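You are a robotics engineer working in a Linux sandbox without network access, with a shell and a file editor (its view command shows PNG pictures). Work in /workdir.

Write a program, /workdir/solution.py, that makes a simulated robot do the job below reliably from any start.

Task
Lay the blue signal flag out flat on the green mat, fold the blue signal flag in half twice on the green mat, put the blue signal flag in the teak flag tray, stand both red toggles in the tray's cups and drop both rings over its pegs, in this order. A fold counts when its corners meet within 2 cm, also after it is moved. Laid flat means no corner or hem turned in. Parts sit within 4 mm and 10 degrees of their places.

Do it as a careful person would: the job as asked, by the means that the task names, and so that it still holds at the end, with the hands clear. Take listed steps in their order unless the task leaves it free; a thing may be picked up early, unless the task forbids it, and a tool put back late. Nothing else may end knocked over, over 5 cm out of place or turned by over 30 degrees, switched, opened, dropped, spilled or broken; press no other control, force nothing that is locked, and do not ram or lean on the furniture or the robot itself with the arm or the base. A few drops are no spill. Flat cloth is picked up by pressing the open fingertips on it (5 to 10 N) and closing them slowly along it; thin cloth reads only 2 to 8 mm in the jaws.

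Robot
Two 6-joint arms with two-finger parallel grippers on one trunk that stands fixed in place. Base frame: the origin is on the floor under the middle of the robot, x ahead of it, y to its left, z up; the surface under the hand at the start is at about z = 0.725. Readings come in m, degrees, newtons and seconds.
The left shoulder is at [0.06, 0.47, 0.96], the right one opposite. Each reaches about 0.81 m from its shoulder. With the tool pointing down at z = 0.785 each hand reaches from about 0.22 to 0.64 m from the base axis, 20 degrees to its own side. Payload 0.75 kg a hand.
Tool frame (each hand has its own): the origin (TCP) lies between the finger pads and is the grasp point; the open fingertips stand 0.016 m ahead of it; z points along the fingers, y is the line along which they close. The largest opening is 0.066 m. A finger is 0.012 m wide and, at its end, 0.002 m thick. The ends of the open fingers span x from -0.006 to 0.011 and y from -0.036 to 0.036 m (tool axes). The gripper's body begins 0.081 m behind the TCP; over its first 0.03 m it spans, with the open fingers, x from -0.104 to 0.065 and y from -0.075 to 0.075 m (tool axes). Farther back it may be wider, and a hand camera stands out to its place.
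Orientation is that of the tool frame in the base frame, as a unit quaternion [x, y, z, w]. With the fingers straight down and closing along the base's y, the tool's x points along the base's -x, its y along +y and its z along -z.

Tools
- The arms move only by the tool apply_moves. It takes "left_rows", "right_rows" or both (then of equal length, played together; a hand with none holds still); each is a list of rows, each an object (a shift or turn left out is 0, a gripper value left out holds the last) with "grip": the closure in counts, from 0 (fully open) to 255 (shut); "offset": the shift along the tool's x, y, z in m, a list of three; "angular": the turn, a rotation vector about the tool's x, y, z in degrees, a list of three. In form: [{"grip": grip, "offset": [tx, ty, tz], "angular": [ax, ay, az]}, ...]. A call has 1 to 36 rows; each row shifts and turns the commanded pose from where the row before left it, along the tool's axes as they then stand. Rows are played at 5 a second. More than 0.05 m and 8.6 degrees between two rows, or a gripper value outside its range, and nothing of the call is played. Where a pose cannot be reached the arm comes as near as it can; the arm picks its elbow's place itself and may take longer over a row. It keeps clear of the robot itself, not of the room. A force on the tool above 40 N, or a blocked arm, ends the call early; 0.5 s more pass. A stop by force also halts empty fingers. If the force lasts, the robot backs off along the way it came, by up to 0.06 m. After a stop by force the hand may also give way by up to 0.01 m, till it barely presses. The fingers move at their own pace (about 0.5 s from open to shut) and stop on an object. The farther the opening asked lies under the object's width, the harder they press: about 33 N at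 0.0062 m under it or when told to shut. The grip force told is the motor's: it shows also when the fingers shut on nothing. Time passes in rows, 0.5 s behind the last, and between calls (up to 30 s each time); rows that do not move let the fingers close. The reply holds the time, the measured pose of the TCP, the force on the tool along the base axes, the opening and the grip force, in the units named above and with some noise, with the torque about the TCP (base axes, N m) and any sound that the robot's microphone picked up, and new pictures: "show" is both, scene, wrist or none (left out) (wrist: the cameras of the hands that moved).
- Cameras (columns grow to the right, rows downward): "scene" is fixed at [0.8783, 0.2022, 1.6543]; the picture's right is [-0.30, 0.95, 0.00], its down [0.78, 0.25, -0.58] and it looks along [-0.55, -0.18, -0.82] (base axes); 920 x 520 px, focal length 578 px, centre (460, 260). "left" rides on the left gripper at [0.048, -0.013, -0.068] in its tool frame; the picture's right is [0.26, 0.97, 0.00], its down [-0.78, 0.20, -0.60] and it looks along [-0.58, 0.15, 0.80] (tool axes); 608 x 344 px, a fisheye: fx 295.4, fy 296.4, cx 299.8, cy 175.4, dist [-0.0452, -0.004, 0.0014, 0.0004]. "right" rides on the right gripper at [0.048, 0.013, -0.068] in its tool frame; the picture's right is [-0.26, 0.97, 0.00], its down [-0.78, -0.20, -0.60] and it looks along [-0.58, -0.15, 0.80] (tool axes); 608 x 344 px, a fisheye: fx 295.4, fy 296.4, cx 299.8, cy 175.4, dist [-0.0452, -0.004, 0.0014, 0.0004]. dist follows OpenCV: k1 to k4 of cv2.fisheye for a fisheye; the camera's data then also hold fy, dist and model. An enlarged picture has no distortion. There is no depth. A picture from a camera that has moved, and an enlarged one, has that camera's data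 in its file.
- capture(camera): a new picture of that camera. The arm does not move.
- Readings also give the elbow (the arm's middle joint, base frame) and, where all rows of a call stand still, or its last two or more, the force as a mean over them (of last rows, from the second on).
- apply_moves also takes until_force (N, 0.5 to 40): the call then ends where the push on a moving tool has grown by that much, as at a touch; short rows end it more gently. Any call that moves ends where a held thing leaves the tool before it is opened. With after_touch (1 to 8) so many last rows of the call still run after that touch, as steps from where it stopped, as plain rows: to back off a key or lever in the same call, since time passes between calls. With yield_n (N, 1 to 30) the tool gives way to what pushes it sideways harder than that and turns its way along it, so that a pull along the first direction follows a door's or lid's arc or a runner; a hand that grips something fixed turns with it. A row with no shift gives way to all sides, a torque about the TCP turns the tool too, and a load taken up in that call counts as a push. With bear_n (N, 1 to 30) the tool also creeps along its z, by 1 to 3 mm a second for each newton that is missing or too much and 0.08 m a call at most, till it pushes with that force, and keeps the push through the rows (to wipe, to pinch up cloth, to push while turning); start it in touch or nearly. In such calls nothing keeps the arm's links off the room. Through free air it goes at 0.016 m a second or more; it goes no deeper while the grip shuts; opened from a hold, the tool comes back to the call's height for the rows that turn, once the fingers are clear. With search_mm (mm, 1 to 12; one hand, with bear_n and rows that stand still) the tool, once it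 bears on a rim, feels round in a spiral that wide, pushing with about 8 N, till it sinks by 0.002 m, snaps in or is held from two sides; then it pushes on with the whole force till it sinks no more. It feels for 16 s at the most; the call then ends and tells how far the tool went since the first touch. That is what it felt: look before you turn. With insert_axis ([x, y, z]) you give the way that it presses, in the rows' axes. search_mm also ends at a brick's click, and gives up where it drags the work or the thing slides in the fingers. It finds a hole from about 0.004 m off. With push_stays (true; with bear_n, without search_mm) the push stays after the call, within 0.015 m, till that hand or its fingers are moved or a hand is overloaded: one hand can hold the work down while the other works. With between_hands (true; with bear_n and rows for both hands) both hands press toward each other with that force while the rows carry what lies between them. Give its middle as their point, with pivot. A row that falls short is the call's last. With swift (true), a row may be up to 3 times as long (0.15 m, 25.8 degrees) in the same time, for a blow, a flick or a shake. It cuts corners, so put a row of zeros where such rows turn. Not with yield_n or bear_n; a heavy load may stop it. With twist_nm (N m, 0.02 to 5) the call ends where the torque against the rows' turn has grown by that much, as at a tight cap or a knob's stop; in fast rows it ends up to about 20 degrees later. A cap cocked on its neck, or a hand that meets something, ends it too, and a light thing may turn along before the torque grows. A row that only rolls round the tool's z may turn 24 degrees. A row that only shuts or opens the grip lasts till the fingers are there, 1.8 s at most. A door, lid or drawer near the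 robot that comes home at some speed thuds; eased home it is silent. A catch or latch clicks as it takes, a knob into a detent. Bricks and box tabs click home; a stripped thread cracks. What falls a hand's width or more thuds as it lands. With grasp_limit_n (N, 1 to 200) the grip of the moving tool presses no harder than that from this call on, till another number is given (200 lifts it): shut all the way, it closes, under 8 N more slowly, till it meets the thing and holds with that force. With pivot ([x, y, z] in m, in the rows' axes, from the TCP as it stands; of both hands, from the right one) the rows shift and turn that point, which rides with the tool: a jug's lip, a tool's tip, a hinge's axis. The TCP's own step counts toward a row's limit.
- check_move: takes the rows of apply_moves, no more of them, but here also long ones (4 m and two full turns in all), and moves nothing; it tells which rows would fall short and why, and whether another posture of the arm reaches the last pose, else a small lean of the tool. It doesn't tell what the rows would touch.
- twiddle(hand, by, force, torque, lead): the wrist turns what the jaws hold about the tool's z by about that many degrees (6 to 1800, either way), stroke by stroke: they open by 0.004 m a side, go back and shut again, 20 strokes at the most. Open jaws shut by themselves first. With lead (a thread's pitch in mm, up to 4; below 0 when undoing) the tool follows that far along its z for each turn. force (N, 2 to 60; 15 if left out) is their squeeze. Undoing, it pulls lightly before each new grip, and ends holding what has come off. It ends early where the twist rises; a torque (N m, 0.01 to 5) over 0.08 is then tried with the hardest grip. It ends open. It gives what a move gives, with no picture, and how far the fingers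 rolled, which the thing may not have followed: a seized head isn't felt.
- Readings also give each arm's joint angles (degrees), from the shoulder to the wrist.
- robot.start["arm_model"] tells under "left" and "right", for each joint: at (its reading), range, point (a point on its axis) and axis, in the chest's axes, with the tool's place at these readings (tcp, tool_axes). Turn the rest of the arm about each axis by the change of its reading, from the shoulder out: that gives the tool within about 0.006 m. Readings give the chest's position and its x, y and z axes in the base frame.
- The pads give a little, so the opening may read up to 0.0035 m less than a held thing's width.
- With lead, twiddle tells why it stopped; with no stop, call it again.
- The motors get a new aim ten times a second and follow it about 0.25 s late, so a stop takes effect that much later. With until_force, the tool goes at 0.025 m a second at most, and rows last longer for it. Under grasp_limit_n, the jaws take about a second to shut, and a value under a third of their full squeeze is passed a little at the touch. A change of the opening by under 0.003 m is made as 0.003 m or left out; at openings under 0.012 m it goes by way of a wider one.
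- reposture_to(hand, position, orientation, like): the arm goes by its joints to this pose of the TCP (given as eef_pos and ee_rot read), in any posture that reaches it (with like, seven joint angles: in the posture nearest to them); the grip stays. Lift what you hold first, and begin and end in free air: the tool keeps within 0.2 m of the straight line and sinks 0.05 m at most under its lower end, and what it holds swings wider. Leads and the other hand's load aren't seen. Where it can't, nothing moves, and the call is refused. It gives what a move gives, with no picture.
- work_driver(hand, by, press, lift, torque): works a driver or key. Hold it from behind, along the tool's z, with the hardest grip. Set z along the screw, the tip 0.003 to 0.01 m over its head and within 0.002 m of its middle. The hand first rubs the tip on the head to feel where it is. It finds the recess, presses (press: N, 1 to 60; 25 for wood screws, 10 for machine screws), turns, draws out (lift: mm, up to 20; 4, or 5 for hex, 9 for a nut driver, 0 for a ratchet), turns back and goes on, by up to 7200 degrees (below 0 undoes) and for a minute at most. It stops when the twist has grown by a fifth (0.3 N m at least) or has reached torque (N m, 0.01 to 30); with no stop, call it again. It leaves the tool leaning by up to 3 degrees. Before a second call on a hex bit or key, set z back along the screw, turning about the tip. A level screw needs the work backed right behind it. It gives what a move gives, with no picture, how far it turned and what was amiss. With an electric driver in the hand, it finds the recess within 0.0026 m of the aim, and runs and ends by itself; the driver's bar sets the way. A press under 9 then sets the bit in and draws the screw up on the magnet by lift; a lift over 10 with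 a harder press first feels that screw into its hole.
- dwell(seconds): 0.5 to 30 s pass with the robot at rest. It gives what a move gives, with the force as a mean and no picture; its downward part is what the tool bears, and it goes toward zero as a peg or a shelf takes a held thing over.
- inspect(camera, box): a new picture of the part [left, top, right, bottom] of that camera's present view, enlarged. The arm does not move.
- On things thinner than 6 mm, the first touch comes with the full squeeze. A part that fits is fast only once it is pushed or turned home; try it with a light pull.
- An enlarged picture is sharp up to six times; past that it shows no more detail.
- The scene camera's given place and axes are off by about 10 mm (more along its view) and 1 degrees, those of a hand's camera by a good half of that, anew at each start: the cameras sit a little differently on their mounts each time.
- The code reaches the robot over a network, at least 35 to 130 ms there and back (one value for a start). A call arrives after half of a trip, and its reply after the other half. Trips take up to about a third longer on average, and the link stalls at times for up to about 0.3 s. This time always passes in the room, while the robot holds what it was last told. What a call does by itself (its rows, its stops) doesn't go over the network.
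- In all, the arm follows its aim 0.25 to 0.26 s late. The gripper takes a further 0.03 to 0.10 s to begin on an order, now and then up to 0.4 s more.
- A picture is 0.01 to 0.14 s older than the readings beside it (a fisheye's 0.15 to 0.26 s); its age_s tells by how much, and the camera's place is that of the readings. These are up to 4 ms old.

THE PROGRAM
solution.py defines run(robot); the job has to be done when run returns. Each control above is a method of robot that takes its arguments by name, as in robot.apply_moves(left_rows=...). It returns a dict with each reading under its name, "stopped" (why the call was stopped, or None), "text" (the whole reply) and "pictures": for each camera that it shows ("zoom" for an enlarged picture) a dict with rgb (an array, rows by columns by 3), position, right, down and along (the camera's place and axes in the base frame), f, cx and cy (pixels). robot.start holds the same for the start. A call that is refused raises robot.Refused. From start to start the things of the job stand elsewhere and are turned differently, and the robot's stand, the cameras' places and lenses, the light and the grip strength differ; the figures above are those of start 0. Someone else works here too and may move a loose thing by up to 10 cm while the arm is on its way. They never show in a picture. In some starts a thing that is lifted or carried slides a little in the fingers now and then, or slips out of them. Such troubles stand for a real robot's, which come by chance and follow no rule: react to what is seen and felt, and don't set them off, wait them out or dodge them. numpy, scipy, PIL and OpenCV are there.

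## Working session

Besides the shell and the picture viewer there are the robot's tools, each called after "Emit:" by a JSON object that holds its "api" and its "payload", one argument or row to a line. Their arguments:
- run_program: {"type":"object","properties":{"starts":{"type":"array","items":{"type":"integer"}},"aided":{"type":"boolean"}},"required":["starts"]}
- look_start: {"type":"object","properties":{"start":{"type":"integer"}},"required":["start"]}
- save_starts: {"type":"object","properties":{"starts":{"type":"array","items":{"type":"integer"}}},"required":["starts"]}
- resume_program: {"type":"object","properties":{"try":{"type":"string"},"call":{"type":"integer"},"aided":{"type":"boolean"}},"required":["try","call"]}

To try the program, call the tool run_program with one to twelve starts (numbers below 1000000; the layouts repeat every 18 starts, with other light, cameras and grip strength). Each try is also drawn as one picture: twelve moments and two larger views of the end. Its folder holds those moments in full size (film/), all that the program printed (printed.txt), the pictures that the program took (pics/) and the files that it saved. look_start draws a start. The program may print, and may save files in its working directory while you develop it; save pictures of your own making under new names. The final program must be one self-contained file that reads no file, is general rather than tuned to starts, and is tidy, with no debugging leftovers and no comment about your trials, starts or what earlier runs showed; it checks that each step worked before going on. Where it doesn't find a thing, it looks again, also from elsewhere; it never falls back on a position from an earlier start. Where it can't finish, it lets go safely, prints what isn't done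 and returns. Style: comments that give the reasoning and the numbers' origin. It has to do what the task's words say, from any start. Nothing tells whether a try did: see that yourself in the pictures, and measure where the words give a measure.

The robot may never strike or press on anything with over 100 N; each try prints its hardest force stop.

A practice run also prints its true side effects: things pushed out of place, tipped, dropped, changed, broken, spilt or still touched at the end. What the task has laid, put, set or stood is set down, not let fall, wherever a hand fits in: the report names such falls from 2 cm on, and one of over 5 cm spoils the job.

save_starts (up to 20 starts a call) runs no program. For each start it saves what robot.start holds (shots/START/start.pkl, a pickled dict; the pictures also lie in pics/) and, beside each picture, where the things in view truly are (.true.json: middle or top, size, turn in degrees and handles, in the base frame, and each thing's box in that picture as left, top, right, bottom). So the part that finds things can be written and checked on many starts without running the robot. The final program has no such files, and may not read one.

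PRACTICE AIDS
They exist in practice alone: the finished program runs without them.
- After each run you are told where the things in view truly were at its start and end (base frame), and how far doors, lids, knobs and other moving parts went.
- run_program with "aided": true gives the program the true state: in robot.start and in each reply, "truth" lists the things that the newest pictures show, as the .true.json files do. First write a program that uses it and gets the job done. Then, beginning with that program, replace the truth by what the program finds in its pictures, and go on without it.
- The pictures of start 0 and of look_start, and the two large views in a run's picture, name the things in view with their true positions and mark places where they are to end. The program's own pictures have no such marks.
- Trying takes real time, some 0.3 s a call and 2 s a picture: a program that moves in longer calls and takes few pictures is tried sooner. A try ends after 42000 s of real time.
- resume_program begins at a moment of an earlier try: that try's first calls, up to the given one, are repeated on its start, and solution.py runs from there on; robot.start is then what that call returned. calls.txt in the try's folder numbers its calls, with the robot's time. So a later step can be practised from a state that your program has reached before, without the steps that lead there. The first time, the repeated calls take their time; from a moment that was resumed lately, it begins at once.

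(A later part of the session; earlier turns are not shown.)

```bash
cd /workdir; cat src/00_head.py src/10_geom.py src/20_arm.py
```

```text
"""Spread and fold the signal flag, stow it in the tray, then stow toggles and rings."""
import itertools

import cv2
import numpy as np
from scipy import ndimage
from scipy.optimize import least_squares
from scipy.spatial.transform import Rotation

TABLE = 0.725                      # height of the table top, from the job sheet
MAT = np.array([0.38, 0.46])       # the green mat, measured: depth and width
TIP = 0.016                        # the fingertips stand this far ahead of the TCP
JAW = 0.066                        # largest opening
UP = np.array([0.0, 0.0, 1.0])


class Trouble(Exception):
    """A step did not work and the program has no further way to try it."""
# ---------------------------------------------------------------- geometry

def unit(v):
    v = np.asarray(v, float)
    return v / (np.linalg.norm(v, axis=-1, keepdims=True) + 1e-12)


def turn(rotvec):
    return cv2.Rodrigues(np.asarray(rotvec, float))[0]


def rotvec(R):
    return Rotation.from_matrix(R).as_rotvec()


def frame(R, p):
    T = np.eye(4)
    T[:3, :3], T[:3, 3] = R, p
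    return T


def inverse(T):
    return frame(T[:3, :3].T, -T[:3, :3].T @ T[:3, 3])


def apply(T, points):
    return np.asarray(points, float) @ T[:3, :3].T + T[:3, 3]


def nudge(six):
    """A small rigid motion: rotation vector, then shift."""
    return frame(turn(six[:3]), six[3:])


def shifted(T, shift):
    return frame(T[:3, :3], T[:3, 3] + shift)


def lifted(poses, height):
    return {arm: shifted(T, UP * height) for arm, T in poses.items()}


def between(A, B, s):
    """The pose a share s of the way from A to B."""
    R = A[:3, :3] @ turn(s * rotvec(A[:3, :3].T @ B[:3, :3]))
    return frame(R, (1 - s) * A[:3, 3] + s * B[:3, 3])


def heading(degrees):
    a = np.radians(degrees)
    return np.array([np.cos(a), np.sin(a), 0.0])


def bearing(v):
    return np.degrees(np.arctan2(v[1], v[0]))


def wrapped(degrees, period=360.0):
    return (degrees + period / 2) % period - period / 2


def first_good(values, good):
    """The first of the values that is good, or else the last."""
    return next((v for v in values if good(v)), values[-1])


def at(xy, z):
    return np.array([xy[0], xy[1], z], float)


def attitude(yaw, lean=0.0, roll=0.0):
    """Tool axes for fingers that point down and lean toward the bearing yaw.

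    The jaws close square to that bearing, and the hand camera looks along it.
    """
    fingers_down = np.diag([-1.0, 1.0, -1.0])
    return Rotation.from_euler("ZYX", [yaw, -lean, roll], degrees=True).as_matrix() @ fingers_down


def lean_of(R):
    """By how many degrees the fingers point off the plumb line."""
    return np.degrees(np.arctan2(np.hypot(*R[:2, 2]), -R[2, 2]))


def tips_at(point, R):
    """The tool pose that puts the middle of the fingertips on a point."""
    return frame(R, np.asarray(point, float) - TIP * R[:, 2])


def tips_of(T):
    return T[:3, 3] + TIP * T[:3, 2]


# ---------------------------------------------------------------- pictures

class View:
    """A picture with its lens and the camera's calibrated pose."""

    def __init__(self, picture, owner, joints=None):
        self.rgb = (np.asarray(picture["rgb"]) * owner.balance).astype(np.float32)
        self.focal = np.array([picture["f"], picture.get("fy", picture["f"])])
        self.centre = np.array([picture["cx"], picture["cy"]]) - 0.5
        self.dist = picture["dist"] if picture.get("model") == "fisheye" else None
        u, _, v = np.linalg.svd(np.array([picture[k] for k in ("right", "down", "along")]).T)
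        self.told = frame(u @ v, picture["position"])
        self.owner, self.joints = owner, joints
        self.place()

    def place(self):
        self.pose = self.owner.camera_pose(self.told, self.joints)
        self.eye = self.pose[:3, 3]

    def _bend(self, angle):
        return 1 + sum(k * angle ** (2 * i + 2) for i, k in enumerate(self.dist))

    def own_rays(self, pixels):
        xy = (np.asarray(pixels, float) - self.centre) / self.focal
        if self.dist is None:
            return unit(np.concatenate([xy, np.ones_like(xy[..., :1])], -1))
        angle = bent = np.linalg.norm(xy, axis=-1, keepdims=True)
        for _ in range(8):
            angle = bent / self._bend(angle)
        return np.concatenate([unit(xy) * np.sin(angle), np.cos(angle)], -1)

    def rays(self, pixels):
        return self.own_rays(pixels) @ self.pose[:3, :3].T

    def on_level(self, pixels, z):
        d = self.rays(pixels)
        return self.eye + d * (z - self.eye[2]) / np.minimum(d[..., 2:], -1e-3)

    def pixels(self, points):
        c = apply(inverse(self.pose), points)
        if self.dist is None:
            return c[..., :2] / np.maximum(c[..., 2:], 1e-3) * self.focal + self.centre
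        angle = np.arctan2(np.linalg.norm(c[..., :2], axis=-1, keepdims=True), c[..., 2:])
        return unit(c[..., :2]) * angle * self._bend(angle) * self.focal + self.centre

    def shows(self, points, margin=0):
        p = self.pixels(points)
        size = np.array(self.rgb.shape[1::-1])
        return np.all((p >= margin) & (p <= size - 1 - margin), axis=-1)


class Plan:
    """A picture redrawn as seen from straight above, on the level z."""

    def __init__(self, view, middle, half, z, step=0.001):
        self.step, self.z = step, z
        self.origin = np.asarray(middle[:2], float) - half
        n = np.round(2 * np.broadcast_to(half, 2) / step).astype(int) + 1
        grid = np.stack(np.meshgrid(np.arange(n[0]), np.arange(n[1])), -1)
        self.points = self.world(grid)
        p = view.pixels(self.points).astype(np.float32)
        self.rgb = cv2.remap(view.rgb, p[..., 0], p[..., 1], cv2.INTER_LINEAR)

    def world(self, cells):
        xy = np.asarray(cells, float) * self.step + self.origin
        return np.concatenate([xy, np.full_like(xy[..., :1], self.z)], -1)

    def cells(self, points):
        return (np.asarray(points, float)[..., :2] - self.origin) / self.step


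def sample(image, pixels):
    """Bilinear values of an image at pixel positions."""
    where = [pixels[..., 1], pixels[..., 0]]
    if image.ndim == 2:
        return ndimage.map_coordinates(image, where, order=1, mode="nearest")
    return np.stack([sample(image[..., k], pixels) for k in range(image.shape[2])], -1)


def smooth(rgb, sigma=1.0):
    return cv2.GaussianBlur(rgb.astype(np.float32), (0, 0), sigma)


def edges(grey, least):
    """Sub-pixel edge points of a smooth image, with normals toward the brighter side."""
    gx, gy = cv2.Sobel(grey, cv2.CV_32F, 1, 0) / 8, cv2.Sobel(grey, cv2.CV_32F, 0, 1) / 8
    slope = np.hypot(gx, gy)
    v, u = np.nonzero(slope > least)
    p, n, here = np.c_[u, v].astype(float), unit(np.c_[gx[v, u], gy[v, u]]), slope[v, u]
    a, b = sample(slope, p - n), sample(slope, p + n)
    crest = (here >= a) & (here > b)
    p += n * (0.5 * (a - b) / np.minimum(a + b - 2 * here, -1e-6))[:, None]
    return p[crest], n[crest]


def blobs(mask, least=1):
    """The connected parts of a mask with at least so many pixels, largest first."""
    _, labels, stats, _ = cv2.connectedComponentsWithStats(mask.astype(np.uint8))
    area = stats[:, cv2.CC_STAT_AREA]
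    return [labels == i for i in np.argsort(-area) if i > 0 and area[i] >= least]


def disc(radius):
    return cv2.getStructuringElement(cv2.MORPH_ELLIPSE, (2 * radius + 1, 2 * radius + 1))


def opened(mask, radius):
    return cv2.morphologyEx(mask.astype(np.uint8), cv2.MORPH_OPEN, disc(radius)) > 0


def closed(mask, radius):
    return cv2.morphologyEx(mask.astype(np.uint8), cv2.MORPH_CLOSE, disc(radius)) > 0


def channels(rgb):
    return np.moveaxis(np.asarray(rgb, np.float32) + 1, -1, 0)


# Colours are told by ratios of the channels, which hold under any brightness.
def is_green(rgb):
    r, g, b = channels(rgb)
    return (g > 1.15 * r) & (g > 1.08 * b) & (g > 30)


def is_blue(rgb):
    r, g, b = channels(rgb)
    return (b > 1.9 * r) & (b > 1.5 * g) & (b > 40)


def is_white(rgb):
    """White cloth takes on a little of the colour of the mat or the tray under it."""
    r, g, b = channels(rgb)
    return (b > 0.72 * r) & (b < 1.25 * r) & (r > 0.93 * g) & (g > 0.4 * np.percentile(g, 99))


def is_red(rgb):
    r, g, b = channels(rgb)
    return (r > 2.0 * g) & (r > 1.8 * b) & (g < 1.45 * b + 6) & (r > 50)


def is_wood(rgb):
    r, g, b = channels(rgb)
    return (r > 1.12 * g) & (g > 1.17 * b) & (r > 1.45 * b) & (r > 35)
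# ---------------------------------------------------------------- arms and cameras

HAND = 0.2      # from the wrist's centre to the TCP, as in the arm model
# How far each joint trails its command through friction, measured in free air.
STICTION = np.radians([0.2, 1.0, 0.5, 0.25, 0.42, 0.35])
# The torque per radian of lead, from how far the hand gives under a known push.
STIFFNESS = np.array([200.0, 200.0, 170.0, 30.0, 45.0, 30.0])


class SceneCamera:
    name = "scene"

    def __init__(self):
        self.mount, self.balance = np.zeros(6), np.ones(3)

    def camera_pose(self, told, joints):
        return told @ nudge(self.mount)


class Arm:
    """One arm: its kinematics, its calibration and the pose last commanded.

    The readings come from the motors, so the true pose is that of joints which
    stand off by small constant angles. All callers work in true poses.
    """

    def __init__(self, name, start):
        self.name, self.side = name, 1 if name == "left" else -1
        model = start["arm_model"][name]
        self.real = [j for j, axis in enumerate(model["axis"]) if np.any(axis)]
        chest = frame(np.array(start["chest axes"]).T, start["chest position"])
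        self.axes = unit(np.array(model["axis"])[self.real] @ chest[:3, :3].T)
        self.points = apply(chest, np.array(model["point"])[self.real])
        self.zero = np.radians(model["at"])[self.real]
        self.limits = np.radians(model["range"])[self.real]
        u, _, v = np.linalg.svd(np.array(model["tool_axes"]).T)
        self.home = chest @ frame(u @ v, model["tcp"])
        self.shoulder = self.points[1]
        self.offsets, self.mount, self.balance = np.zeros(6), np.zeros(6), np.ones(3)
        self.joints = self.zero
        self.read(start)
        self.command, self.grip, self.push = self.joints, 0.0, np.zeros(3)

    def read(self, reply):
        def get(key):
            return reply[f"{self.name}_{key}"]
        self.told = frame(Rotation.from_quat(get("ee_rot")).as_matrix(), get("eef_pos"))
        # The pose is read more finely than the joint angles, so these are refined from it.
        self.joints = self.solve(self.told, np.radians(get("joint angles"))[self.real])[0]
        self.width, self.force = get("grip_width"), np.array(get("ft_force"))

    def chain(self, q):
        """Tool pose, joint axes and a point on each axis at the joint angles q."""
        T, axes, points = np.eye(4), [], []
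        for axis, point, angle in zip(self.axes, self.points, q - self.zero):
            axes.append(T[:3, :3] @ axis)
            points.append(T[:3, :3] @ point + T[:3, 3])
            R = turn(axis * angle)
            T = T @ frame(R, point - R @ point)
        return T @ self.home, np.array(axes), np.array(points)

    def solve(self, goal, q=None):
        """Joint angles for a tool pose by damped Newton steps, and whether they reach it."""
        q = np.array(self.joints if q is None else q)
        for _ in range(60):
            T, axes, points = self.chain(q)
            # The hand's length weighs turns against shifts.
            miss = np.r_[goal[:3, 3] - T[:3, 3], HAND * rotvec(goal[:3, :3] @ T[:3, :3].T)]
            if np.linalg.norm(miss) < 5e-5:
                return q, True
            J = np.c_[np.cross(axes, T[:3, 3] - points), HAND * axes].T
            step = np.linalg.solve(J.T @ J + 1e-5 * np.eye(6), J.T @ miss)
            q = np.clip(q + step * min(1, 0.3 / np.abs(step).max()), *self.limits.T)
        return q, False

    def posture(self, goal):
        """The usual joint angles (elbow up, wrist bent down) for a pose, or None."""
        azimuth = self.outward(goal[:3, 3] - HAND * goal[:3, 2])
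        roll = wrapped(bearing(goal[:3, 1]) - 90 - azimuth)
        for guess in (roll, roll - 360 * np.sign(roll)):
            q, reached = self.solve(goal, np.radians([-self.side * azimuth, 20, 100, 0, 60,
                                                      self.side * np.clip(guess, -170, 170)]))
            if reached and q[4] > 0:
                return q
        return None

    def error(self, q):
        """What turns a pose as read at the joint angles q into the true one."""
        return self.chain(q + self.offsets)[0] @ inverse(self.chain(q)[0])

    def camera_pose(self, told, joints):
        return self.error(joints) @ told @ nudge(self.mount)

    @property
    def pose(self):
        return self.chain(self.joints + self.offsets)[0]

    def outward(self, point):
        return bearing(np.asarray(point)[:2] - self.shoulder[:2])

    def stretch(self, goal):
        """Distance from shoulder to wrist; the arm is straight at 0.606 m."""
        return np.linalg.norm(goal[:3, 3] - HAND * goal[:3, 2] - self.shoulder)

    def line(self, goals, counts):
        """Joint angles (as read) along straight lines through true poses."""
        q, last, track = self.joints + self.offsets, self.pose, []
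        for goal, n in zip(goals, counts):
            for i in range(n):
                q = self.solve(between(last, goal, (i + 1) / n), q)[0]
                track.append(q - self.offsets)
            dbg('reach', self, goal, q)
            last = goal
        return track

    def bend(self, q, force):
        """The lead of each joint that makes the fingertips push with this force."""
        T, axes, points = self.chain(q)
        return np.cross(axes, tips_of(T) - points) @ force / STIFFNESS

    def commands(self, track, push):
        """Joint commands for a track: each joint is led by as much as friction holds it back.

        The push of the fingertips changes to the new one over the first rows.
        """
        lead = self.command - self.joints - self.bend(self.joints, self.push)
        last, out = self.joints, []
        for i, q in enumerate(track):
            lead = np.clip(lead + 6 * (q - last), -STICTION, STICTION)
            share = min(1, (i + 1) / min(len(track), 3))
            out.append(q + lead + self.bend(q, self.push + share * (push - self.push)))
            last = q
        self.push = push
        return out

    def reckon(self, track):
        """Correct the command, which the robot does not report, after a move in free air.

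        Pressing and stops shift it, but a joint that has just moved trails it by its stiction.
        """
        first = max(len(track) - 4, 0)
        asked, went = track[-1] - track[first], self.joints - track[first]
        moving = (np.abs(asked) > 1.5 * STICTION) | (first == 0) & (went * np.sign(asked) > 0.002)
        lead = np.clip(self.command - self.joints, -STICTION, STICTION)
        self.command = self.joints + np.where(moving, np.sign(asked) * STICTION, lead)


class Rig:
    """Both arms and the three cameras behind the robot's calls."""

    def __init__(self, robot):
        self.robot = robot
        self.left, self.right = self.arms = [Arm(n, robot.start) for n in ("left", "right")]
        self.scene = SceneCamera()
        self.reply = robot.start

    def other(self, arm):
        return self.right if arm is self.left else self.left

    def look(self, camera, box=None):
        if box is None:
            picture = self.robot.capture(camera=camera.name)["pictures"][camera.name]
        else:
            box = [int(round(b)) for b in box]
            picture = self.robot.inspect(camera=camera.name, box=box)["pictures"]["zoom"]
        return View(picture, camera, getattr(camera, "joints", None))

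    def play(self, commands, grips=None, **options):
        """Send each arm through its list of joint commands, one row each."""
        rows = {arm: [] for arm in commands}
        for k in range(len(next(iter(commands.values())))):
            ends = {arm: (arm.chain(arm.command)[0], arm.chain(c[k])[0]) for arm, c in commands.items()}
            # A row may shift by 0.05 m and turn by 8.6 degrees; swift ones by three times that.
            scale = 3 if options.get("swift") else 1
            n = max(count_rows(A, B, 0.049 * scale, 0.148 * scale) for A, B in ends.values())
            for arm, (A, B) in ends.items():
                arm.command = commands[arm][k]
                for i in range(n):
                    step = inverse(between(A, B, i / n)) @ between(A, B, (i + 1) / n)
                    rows[arm].append({"offset": step[:3, 3].round(6).tolist(),
                                      "angular": np.degrees(rotvec(step[:3, :3])).round(4).tolist()})
                    if grips and arm in grips:
                        arm.grip = rows[arm][-1]["grip"] = float(np.clip(grips[arm][k], 0, 255))
        for first in range(0, len(rows[arm]), 36):
            part = {a.name + "_rows": r[first:first + 36] for a, r in rows.items()}
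            self.reply = self.robot.apply_moves(**part, **options)
            for arm in self.arms:
                arm.read(self.reply)
            if self.reply["stopped"]:
                dbg('log', 'STOP', self.reply['t'], self.reply['stopped'][:70])
                for arm in commands:
                    arm.command = arm.joints
                break
        return self.reply

    def run(self, tracks, rest=0, free=True, jaws=None, push=None, **options):
        """Follow joint tracks, while the jaws go evenly to the given openings."""
        count = len(next(iter(tracks.values())))
        grips = {arm: np.linspace(arm.grip, 255 * (1 - width / JAW), count + 1)[1:]
                 for arm, width in (jaws or {}).items()}
        commands = {arm: arm.commands(track, push[arm] if push else np.zeros(3))
                    for arm, track in tracks.items()}
        starts = {arm: arm.joints for arm in tracks}
        reply = self.play({arm: c + c[-1:] * rest for arm, c in commands.items()},
                          {arm: np.r_[g, [g[-1]] * rest] for arm, g in grips.items()}, **options)
        if free and not push and not reply["stopped"] and "bear_n" not in options:
            for arm, track in tracks.items():
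                arm.reckon([starts[arm]] + track)
        return reply

    def move(self, paths, speed=0.15, **options):
        """Move on straight lines through true poses, the arms in step; speed is in m/s."""
        paths = {arm: p if isinstance(p, list) else [p] for arm, p in paths.items()}
        counts = np.max([[count_rows(A, B, speed / 5, 0.13) for A, B in zip([arm.pose] + p, p)]
                         for arm, p in paths.items()], axis=0)
        return self.run({arm: arm.line(p, counts) for arm, p in paths.items()}, **options)

    def travel(self, goals, height=0.08, **options):
        """Go up till all of each hand is so far above the table, across, and down to the goals."""
        def raised(T):
            lowest = min(apply(T, BODY_POINTS)[:, 2].min(), tips_of(T)[2] - 0.033 * abs(T[2, 1]))
            return shifted(T, UP * max(0.0, TABLE + height - lowest))
        ways = {arm: [arm.pose, raised(arm.pose), raised(goal), goal] for arm, goal in goals.items()}
        postures = {arm: arm.posture(way[2]) for arm, way in ways.items()}
        if any(q is None for q in postures.values()):
            raise Trouble("a place is out of reach")
        tracks = {arm: [arm.joints] for arm in goals}
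        for leg in range(3):
            count = max(count_rows(way[leg], way[leg + 1], 0.046, 0.135) for way in ways.values())
            if all(np.allclose(way[leg], way[leg + 1], atol=0.004) for way in ways.values()) and leg != 1:
                continue
            for arm, way in ways.items():
                q = first = tracks[arm][-1] + arm.offsets
                for share in np.arange(1, count + 1) / count:
                    T = between(way[leg], way[leg + 1], share)
                    if leg == 1:
                        # The joints choose the way round, so that none of them meets its stop.
                        q = first + share * (postures[arm] - first)
                        T[:3, :3] = arm.chain(q)[0][:3, :3]
                        T[0, 3] += max(0.0, 0.015 - platform_gap(T))
                    q = arm.solve(T, q)[0]
                    tracks[arm].append(q - arm.offsets)
        return self.run({arm: track[1:] for arm, track in tracks.items()}, **options)

    def peer(self, goals, height=0.08, **options):
        """Travel to these poses and return what each hand's camera sees there."""
        # The pictures are up to 0.26 s old, so the hands rest a moment first.
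        reply = self.travel(goals, height, rest=2, show="wrist", **options)
        return {arm: View(reply["pictures"][arm.name], arm, arm.joints) for arm in goals}

    def close_up(self, camera, view, points):
        """An enlarged picture round these points; view is the camera's present whole picture."""
        pixels, size = view.pixels(np.array(points)), np.array(view.rgb.shape[1::-1])
        low, high = np.clip(pixels.min(0), 0, size - 50), np.clip(pixels.max(0), 50, size)
        return self.look(camera, np.r_[low, np.maximum(high, low + 50)])

    def overhead(self, middle, half):
        """The scene camera's enlarged picture of the table so far round this middle."""
        whole = View(self.robot.start["pictures"]["scene"], self.scene)
        low, high = at(middle, TABLE) - at(half, 0), at(middle, TABLE) + at(half, 0)
        return self.close_up(self.scene, whole, box_corners(low, high))

    def home_in(self, goals, heights, force=10.0):
        """Come down over the goals by these heights; tells whether the way was free.

        Each step makes up for the last one's miss. Joints that keep turning one way
        are not held up by their stiction, so three steps mostly end within 1 mm;
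        if the hand is still too high, the last one is made again.
        """
        for step, height in enumerate(list(heights) + [heights[-1]] * 2):
            if step >= len(heights) and all(arm.pose[2, 3] < T[2, 3] + height + 0.0025 for arm, T in goals.items()):
                break
            reply = self.move(lifted(goals, height), 0.07)
            if reply["stopped"] or any(arm.force[2] > force for arm in goals):
                return False
        return True

    def hold(self, arms, rows, jaws=None, **options):
        """Stand still for so many rows, while the jaws go to the given openings."""
        grips = {arm: np.linspace(arm.grip, 255 * (1 - width / JAW), rows + 1)[1:]
                 for arm, width in (jaws or {}).items()}
        return self.play({arm: [arm.command] * rows for arm in arms}, grips, **options)


def count_rows(A, B, shift, twist):
    """How many rows lead from one pose to another within these steps."""
    return int(np.ceil(max(np.linalg.norm(B[:3, 3] - A[:3, 3]) / shift,
                           np.linalg.norm(rotvec(A[:3, :3].T @ B[:3, :3])) / twist, 1)))
```

```bash
cd /workdir; cat src/65_fold.py
```

```text
# ---------------------------------------------------------------- folding the flag

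# Both folds are made alike: the middle line is pinched up, the two halves hang down
# side by side, and a quick swing lays them down trailing behind the hand. So the
# corners meet by symmetry, and no fingertip has to part one thin layer from another.

FOLD_LINE = 0.33       # where the first fold is laid down: the hands stay clear of the platform
# One row each: the way still to go, the height, and how far the hand leans the way it goes.
# The way shrinks faster than the height, so the hems touch down trailing and do not roll under.
FIRST_SWING = [(0.113, 0.115, 22), (0.032, 0.052, 16), (0.006, 0.025, 9), (0.0, 0.014, 6)]
SECOND_SWING = [(0.16, 0.13, 20), (0.07, 0.058, 4), (0.035, 0.022, -8)]
# The lift before the second swing: the share of the way to the swing's start, and the height.
SECOND_LIFT = [(0, 0.02), (0, 0.06), (0.05, 0.11), (0.2, 0.155), (0.45, 0.185), (0.72, 0.198), (0.92, 0.198),
               (1, 0.19)]


def swing(rig, rows):
    """Play one pose a row, fast enough for the hanging cloth to trail as it lands."""
    rig.run({arm: arm.line(poses, [1] * len(poses)) for arm, poses in rows.items()}, swift=True, free=False)


def release(rig, poses, opening=0.015, back=0.045):
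    """Lower the fold to these poses, open a little and draw the fingers off it along their length."""
    rig.move(poses, 0.06, grasp_limit_n=200)
    rig.hold(list(poses), 2, jaws={arm: opening for arm in poses})
    rig.move({arm: shifted(T, -back * T[:3, 2]) for arm, T in poses.items()}, 0.08)


def take_up(rig, arms):
    """Take the push off after a pinch and firm the grip; tells whether there is cloth in it."""
    rig.run({arm: [arm.joints] for arm in arms}, push={arm: -UP for arm in arms}, grasp_limit_n=20)
    dbg('grip', rig, arms)
    return has_cloth(arms)


def first_fold(rig, corners, place):
    """Double the flat flag, far hem on near hem. Tells whether the hands kept their hold."""
    arms, opening, force, goals = rig.arms, 0.044, 9.0, {}
    # The pinches are made a little beyond the middle, by as much as brings the corners level in the
    # end: the far left one curls up and so falls short, the far right one is drawn out under the rest.
    for arm, near, far, beyond in zip(arms, corners, corners[::-1], (0.002, 0.005)):
        along, length = unit(far.point - near.point), np.linalg.norm(far.point - near.point)
        inward = -arm.side * np.cross(UP, along)
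        spot = near.point + (min(length, FLAG[0]) / 2 + beyond) * along + 0.016 * inward
        goals[arm] = tips_at(spot, leaning(arm, [spot + UP * 0.04], bearing(inward), 5))
    rig.travel(lifted(goals, 0.04), 0.05, jaws={arm: opening for arm in arms})
    press(rig, goals, force, {arm: opening for arm in arms}, 0.006)
    dbg('aim', rig, goals)
    pinch(rig, goals, force, opening, slowly=True)
    dbg('pinched', rig)
    taken = {arm: arm.pose for arm in arms}
    span = min(np.linalg.norm(tips_of(taken[rig.left]) - tips_of(taken[rig.right])) + 0.003, FLAG[1] - 0.034)
    # Each half hangs 0.128 m, and its hem clears the mat by 33 mm when the swing begins.
    height, start = (FLAG[0] - opening) / 2 + 0.033, FOLD_LINE + 0.258

    def hands(x, height, tilt):
        return {arm: tips_at([x, place[1] + arm.side * span / 2, TABLE + height],
                             tilted(attitude(-arm.side * 90, 5), -AHEAD, tilt)) for arm in arms}

    def by_arm(steps):
        return {arm: [step[arm] for step in steps] for arm in arms}

    if take_up(rig, arms):
        x = np.mean([tips_of(T)[0] for T in taken.values()])
        rig.move(by_arm([lifted(taken, 0.03), hands(x, height, 0), hands(start, height, 25)]), 0.12, rest=3)
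    if not has_cloth(arms):
        release(rig, lifted(taken, 0.012))
        return False
    # The swing stops 30 mm short; the slow rest of the way draws the layers straight.
    swing(rig, by_arm([hands(FOLD_LINE + 0.03 + way, height, tilt) for way, height, tilt in FIRST_SWING]))
    release(rig, hands(FOLD_LINE, 0.006, -22))
    return True


def open_corners(rig, outline):
    """The points of the doubled flag's left and right open corners, or None if it does not lie straight."""
    expected = {rig.left: outline[3], rig.right: outline[2]}
    views = rig.peer({arm: tips_at(c.spot(0.015, 0.0, 0.062), attitude(bearing(c.inward), 12))
                      for arm, c in expected.items()}, 0.05, jaws={arm: JAW for arm in expected})
    dbg('keep', rig, 'layers', *views.values())
    left, right = (c.seen(views[arm], lengths=(0.08, 0.07)) for arm, c in expected.items())
    if left and right and abs(np.linalg.norm(left.point - right.point) - FLAG[1]) < 0.014:
        return left.point, right.point
    return None


def middle_line(rig, spot, left, width):
    """How far to the left of this spot the scene camera sees the middle of the flag, now about so wide."""
    half = np.array([0.08, 0.23])
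    view = rig.overhead(spot, half)
    dbg('keep', rig, 'mid', view)
    border = Border(view, spot, half, 0.0007)
    return (border.bulge(spot + (width / 2 - HOIST) * left, left, 0.025)
            - border.bulge(spot - width / 2 * left, -left, 0.025)) / 2


def set_astride(rig, arm, goal, force, opening):
    """Bear on the flag with the fingertips within 2 mm of their goal across it, for that counts twice."""
    aim = goal
    for attempt in range(3):
        press(rig, {arm: aim}, force, {arm: opening}, 0.012)
        miss = (tips_of(arm.pose) - tips_of(goal)) * [1, 1, 0]
        dbg('aim2', rig, arm, goal)
        if abs(miss[1]) < 0.002 or attempt == 2:
            return
        aim = shifted(aim, -0.6 * miss)
        let_up(rig, [arm])


def pinch_middle(rig, arm, spot, R):
    """Pinch up both layers of the doubled flag at this spot on its middle line.

    Returns the width that is then left of it to hang down.
    """
    opening, force, left = JAW - 0.001, 10.0, R[:, 1]
    # The scene camera's own error drops out of the difference.
    width, zero = FLAG[1], middle_line(rig, spot, left, FLAG[1])
    for again in (False, True):
        goal, width = tips_at(spot, R), width - opening
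        set_astride(rig, arm, goal, force, opening)
        pinch(rig, {arm: goal}, force, opening, slowly=True)
        take_up(rig, [arm])
        spot = at(tips_of(arm.pose), TABLE)
        off = middle_line(rig, spot, left, width) - zero
        dbg('clamp', rig, arm, off, zero)
        # Both layers read 2.1 mm and more in the jaws.
        if again or arm.width > 0.00205 and abs(off) < 0.006:
            return width
        # A thin or lopsided pinch is left standing as a ridge; a second one astride of it takes all.
        rig.move({arm: shifted(arm.pose, UP * 0.009)}, 0.04, grasp_limit_n=200)
        rig.hold([arm], 3, jaws={arm: opening})
        spot = spot + (middle_line(rig, spot, left, width) - zero) * left
        dbg('clamp', rig, arm, (spot - tips_of(arm.pose)) @ left, zero)


def second_fold(rig, mat, arm, left, right):
    """Double the flag again, given its open corners. Returns where it then lies, or None."""
    yaw = bearing(left - right) - 90
    # The pinch is near the middle of the doubled flag's depth, so that it hangs straight.
    spot = (left + right) / 2 - 0.06 * heading(yaw) + 0.001 * LEFT
    R = leaning(arm, [spot + UP * 0.05], yaw)
    rig.travel({arm: tips_at(spot + UP * 0.05, R), rig.other(arm): resting_place(rig.other(arm))}, 0.07,
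               jaws={arm: JAW - 0.001})
    # The swing is made for what one pinch leaves hanging, and shrinks with that.
    scale = pinch_middle(rig, arm, spot, R) / (FLAG[1] - JAW)
    taken, lean, stride = tips_of(arm.pose), lean_of(R), (1 + scale) / 2 * LEFT

    def hand(xy, height, tilt, askew=0.0):
        def pose(give):
            R = tilted(attitude(askew * yaw, askew * lean), -LEFT, tilt - arm.side * give)
            return tips_at(at(xy, TABLE + max(height * scale, min(height, 0.022))), R)
        return pose(first_good(range(0, 50, 2), lambda give: arm.stretch(pose(give)) < REACH - 0.01))

    # The fold is laid down well on the mat, where this arm reaches both ends of the 0.275 m swing.
    end = at([max(0.365, mat.place[0] - 0.085), -0.05 if arm is rig.left else -0.15], TABLE)
    rows = [hand(taken + share * (end + 0.275 * stride - taken), height, share * 30, 1 - share)
            for share, height in SECOND_LIFT]
    rows += [hand(end + way * stride, height, tilt) for way, height, tilt in SECOND_SWING]
    # Given time, the hanging layers would sag apart; so lift and swing are one motion.
    if has_cloth([arm]):
        swing(rig, {arm: rows})
    if not has_cloth([arm]):
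        release(rig, {arm: shifted(arm.pose, UP * 0.01)})
        return None
    release(rig, {arm: hand(end, 0.008, -22)}, *((0.015, 0.045) if scale > 0.9 else (0.025, 0.06)))
    dbg('shape', rig, 'FOLD2')
    return end + 0.075 * stride


def fold_flag(rig, mat, keeper):
    """Lay the flag flat and fold it twice; returns where the folded flag lies."""
    retire(rig, rig.arms)
    place = choose_place(rig, mat)
    for _ in range(4):
        keeper.find()
        keeper.make_room(0.32, place[1] - FLAG[1] / 2 - 0.012)
        if first_fold(rig, lay_flat(rig, mat, place), place):
            break
    else:
        raise Trouble("the flag slips from the fingers")
    dbg('pairs', rig, 'FOLD1')
    # The roll of the fold takes up some cloth, so the open hems lie 117 mm beyond the fingers.
    outline = corners_from([at([FOLD_LINE + 0.049, place[1]] + way[:2] * [0.068, FLAG[1] / 2], TABLE)
                            for way in DIAGONALS])
    arm = rig.right if place[1] < 0 else rig.left
    for _ in range(6):
        corners = open_corners(rig, outline)
        middle = corners and second_fold(rig, mat, arm, *corners)
        if middle is not None:
            bundle = folded_flag(rig, middle)
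            dbg('log', 'folded size', mm(np.ptp(bundle.points, axis=0)))
            if np.ptp(bundle.points, axis=0).max() < 0.6 * FLAG[1]:
                join_corners(rig, bundle, TABLE, anyway=True)
                return bundle.middle
        # A ruck is drawn out as it was from the flat flag; both layers go with the fingertips.
        survey = Survey(rig, mat, outline)
        if survey.corners:
            spread(rig, survey, [FOLD_LINE - 0.019, place[1]], 0.08)
    raise Trouble("the second fold does not come about")


# ---------------------------------------------------------------- bringing the corners together

def folded_flag(rig, middle):
    """The folded flag as the right hand sees it about here."""
    arm, found = rig.right, None
    for turned in (0, 50):
        # Open fingers would hide its corners.
        view = rig.peer({arm: lookout(arm, middle, 0.29, turned, -5), rig.left: resting_place(rig.left)},
                        jaws={arm: 0.012})[arm]
        dbg('keep', rig, 'bundle', view)
        bundle = Bundle(view, middle)
        if bundle.corner is not None:
            return bundle
        if len(bundle.points):
            found, middle = bundle, bundle.middle
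    if found is None:
        raise Trouble("the folded flag is not to be found")
    return found


def view_tips(rig, arm, near, out):
    """The white and the blue tips of the folded flag's corners near a point, from close by."""
    for turned in (0, -30, 30):
        # The left hand looks at them from outside, the right one over the flag.
        point = near + UP * 0.06 - arm.side * 0.005 * out
        pose = tips_at(point, leaning(arm, [point], bearing(-arm.side * out) + turned, 12))
        view = rig.peer({arm: pose, rig.other(arm): resting_place(rig.other(arm))}, 0.06,
                        jaws={arm: JAW})[arm]
        zoom = rig.close_up(arm, view, box_corners(near - [0.06, 0.06, 0], near + [0.06, 0.06, 0]))
        dbg('keep', rig, 'tips', view, zoom)
        whites, blues = loose_corners(zoom, near, out)
        dbg('tips', rig, near, whites, blues)
        if whites:
            return whites, blues
    raise Trouble("the flag's corners are not to be seen")


def squeeze(rig, arm, first, second, out):
    """Set a fingertip on each of two corners and shut the jaws; returns where the corners then lie.

    Each corner swings about the flag's middle. The hand draws outward meanwhile,
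    or the cloth would only buckle and spring back.
    """
    force, opening = 9.0, np.clip(np.linalg.norm(first - second) + 0.006, 0.026, JAW)
    square = unit(np.cross(first - second, UP))
    spot, pull = (first + second) / 2 - 0.009 * out, 0.4 * opening * out
    R = leaning(arm, [spot + pull + UP * 0.03], bearing(-arm.side * square * np.sign(square @ out)), 10)
    # A leaning fingertip touches with the edge that lies 8.5 mm off the tool's axis.
    goal = tips_at(at(spot - 0.0085 * R[:, 0], spot[2]), R)
    dbg('log', 'squeeze', mm(opening), 'out', round(bearing(out)), 'yaw', round(bearing(-R[:, 0])), 'lean', round(lean_of(R)))
    # The fingertips come down on a slant, which strokes curled tips outward instead of folding them in.
    for height, back, speed in ((0.04, 0.014, 0.15), (0.02, 0.014, 0.07), (0.009, 0.007, 0.04), (0.0005, 0, 0.03)):
        rig.move({arm: shifted(resting(goal), UP * height - out * back)}, speed, free=back > 0, jaws={arm: opening})
    bear(rig, [arm], force)
    stroke(rig, {arm: goal}, force, {arm: [[opening]]})
    dbg('aim', rig, {arm: goal})
    dbg('shape', rig, 'down')
    start = tips_of(arm.pose)
    for share in np.linspace(0, 1, 4 if opening > 0.03 else 3)[1:]:
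        width = opening + share * (0.003 - opening)
        if rig.move({arm: tips_at(at(start + share * pull, tips_of(arm.pose)[2]), R)}, 0.03,
                    push={arm: force * (0.4 * out - UP)}, jaws={arm: width})["stopped"]:
            arm.push = np.zeros(3)
            bear(rig, [arm], force)
        stroke(rig, {arm: goal}, force, {arm: [[width]]})
    rig.run({arm: [arm.joints] * 2}, push={arm: -UP}, jaws={arm: 0.012})
    rig.move({arm: [shifted(arm.pose, UP * h) for h in (0.004, 0.008, 0.035)]}, 0.1)
    dbg('shape', rig, 'SQ')
    return (first + second) / 2 + pull


def join_corners(rig, bundle, level, anyway=False):
    """See that the folded flag's four corners meet; they point about this way and lie on this level.

    With anyway they are squeezed at least once, for a tip may lie hidden under the white strip.
    """
    near, out, aside = at(bundle.corner, level), bundle.out, np.cross(UP, bundle.out)
    for attempt in range(4):
        # The left hand works square to its arm here, so it gains no reach by leaning.
        outside = tips_at(near + 0.02 * out + UP * 0.04, attitude(bearing(-out) - 20, 10))
        arm = rig.left if rig.left.stretch(outside) < REACH - 0.008 else rig.right
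        whites, blues = view_tips(rig, arm, near, out)
        lead = max(whites, key=lambda tip: tip @ out)
        # A squeeze leaves no corner far off, but it raises ripples that look like tips.
        tips = [tip for tip in whites + blues if attempt == 0 or np.linalg.norm(tip - lead) < 0.035]
        spread = max(np.linalg.norm(a - b) for a in tips for b in tips)
        if anyway and attempt == 0:
            tips.append(lead + 0.018 * aside - 0.006 * out)
        # The curled tips stand up to 14 mm above the lowest, which leaves as much of the 20 mm allowed.
        elif spread < 0.014:
            return
        # A squeeze helps corners that lie side by side, not those that lie one behind the other.
        pairs = [(a, b) for a, b in itertools.combinations(tips, 2)
                 if abs((a - b) @ aside) > max(0.8 * abs((a - b) @ out), 0.009)]
        if not pairs or attempt == 3:
            break
        near = squeeze(rig, arm, *max(pairs, key=lambda pair: abs((pair[0] - pair[1]) @ aside)), out)
    # A raised tip seems up to 5 mm farther off than it is.
    if spread > 0.025:
        dbg('log', 'WOULD GIVE UP', mm(spread))
        dbg('keep', rig, 'none'); return
        raise Trouble("the flag's corners do not meet")


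# ---------------------------------------------------------------- putting the flag into the tray

def scoop(rig, edge, yaw):
    """Take all layers at the second fold: one fingertip holds them down, the other slides under."""
    arm, opening, force = rig.right, 0.056, 6.0

    def axes(yaw):
        return leaning(arm, [edge + UP * 0.05 + heading(yaw + 90) * (opening - 0.012)], yaw)
    # Far to the left the hand rather turns outward than leans by over 16 degrees.
    yaw = first_good([yaw, yaw + 15, yaw + 30], lambda yaw: lean_of(axes(yaw)) < 17)
    across = heading(yaw + 90)
    goal = dipped(tips_at(edge + across * (opening / 2 - 0.012), axes(yaw)), -across, 0.0007, opening)
    rig.travel({arm: shifted(goal, UP * 0.06)}, 0.07, jaws={arm: opening})
    press(rig, {arm: goal}, force, {arm: opening}, 0.025)
    stroke(rig, {arm: goal}, force, {arm: [[opening]]})
    rig.move({arm: tips_at(tips_of(arm.pose) + across * (opening - 0.005) / 2, goal[:3, :3])}, 0.016,
             push={arm: -force * UP}, jaws={arm: 0}, rest=2)
    rig.run({arm: [arm.joints]}, push={arm: -UP})
    dbg('shape', rig, 'scooped')
    return has_cloth([arm])


def stow_flag(rig, keeper, middle):
    """Draw the folded flag by its fold over the tray's left wall, till all of it lies inside."""
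    arm = rig.right
    for _ in range(5):
        tray = keeper.find()
        bundle = folded_flag(rig, middle)
        middle, inside = bundle.middle, tray.holds(bundle.points, 0.003).mean()
        dbg('log', 'bundle', mm(middle[:2]), 'inside', inside.round(3))
        dbg('shape', rig, 'seen')
        if inside > 0.99:
            return join_corners(rig, bundle, TABLE + Tray.FLOOR)
        yaw = tray.yaw if inside > 0.2 else 0.0
        own = (bundle.points - middle) @ turn(UP * np.radians(yaw))
        edge = middle + heading(yaw + 90) * own[np.abs(own[:, 0]) < 0.015, 1].min()
        edge[2] += Tray.FLOOR * tray.holds(edge)
        if scoop(rig, edge, yaw):
            # Left of the tray's middle, height, and how far the hand leans the way it goes.
            steps = [(0.16, 0.07, 20), (0.06, 0.055, 20), (-0.06, 0.035, 5), (-0.06, 0.016, 0)]
            now = apply(inverse(tray.pose), tips_of(arm.pose))[1]
            path = [tips_at(tray.world([Tray.INSIDE[0], min(left, now), height]),
                            tilted(attitude(tray.yaw), -tray.pose[:3, 1], tilt)) for left, height, tilt in steps]
            rig.move({arm: [shifted(arm.pose, UP * 0.03)] + path}, 0.1)
            dbg('shape', rig, 'in')
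            middle = at(tips_of(arm.pose), TABLE) + 0.08 * tray.pose[:3, 1]
        rig.hold([arm], 2, jaws={arm: 0.024})
    raise Trouble("the flag does not go into the tray")
```

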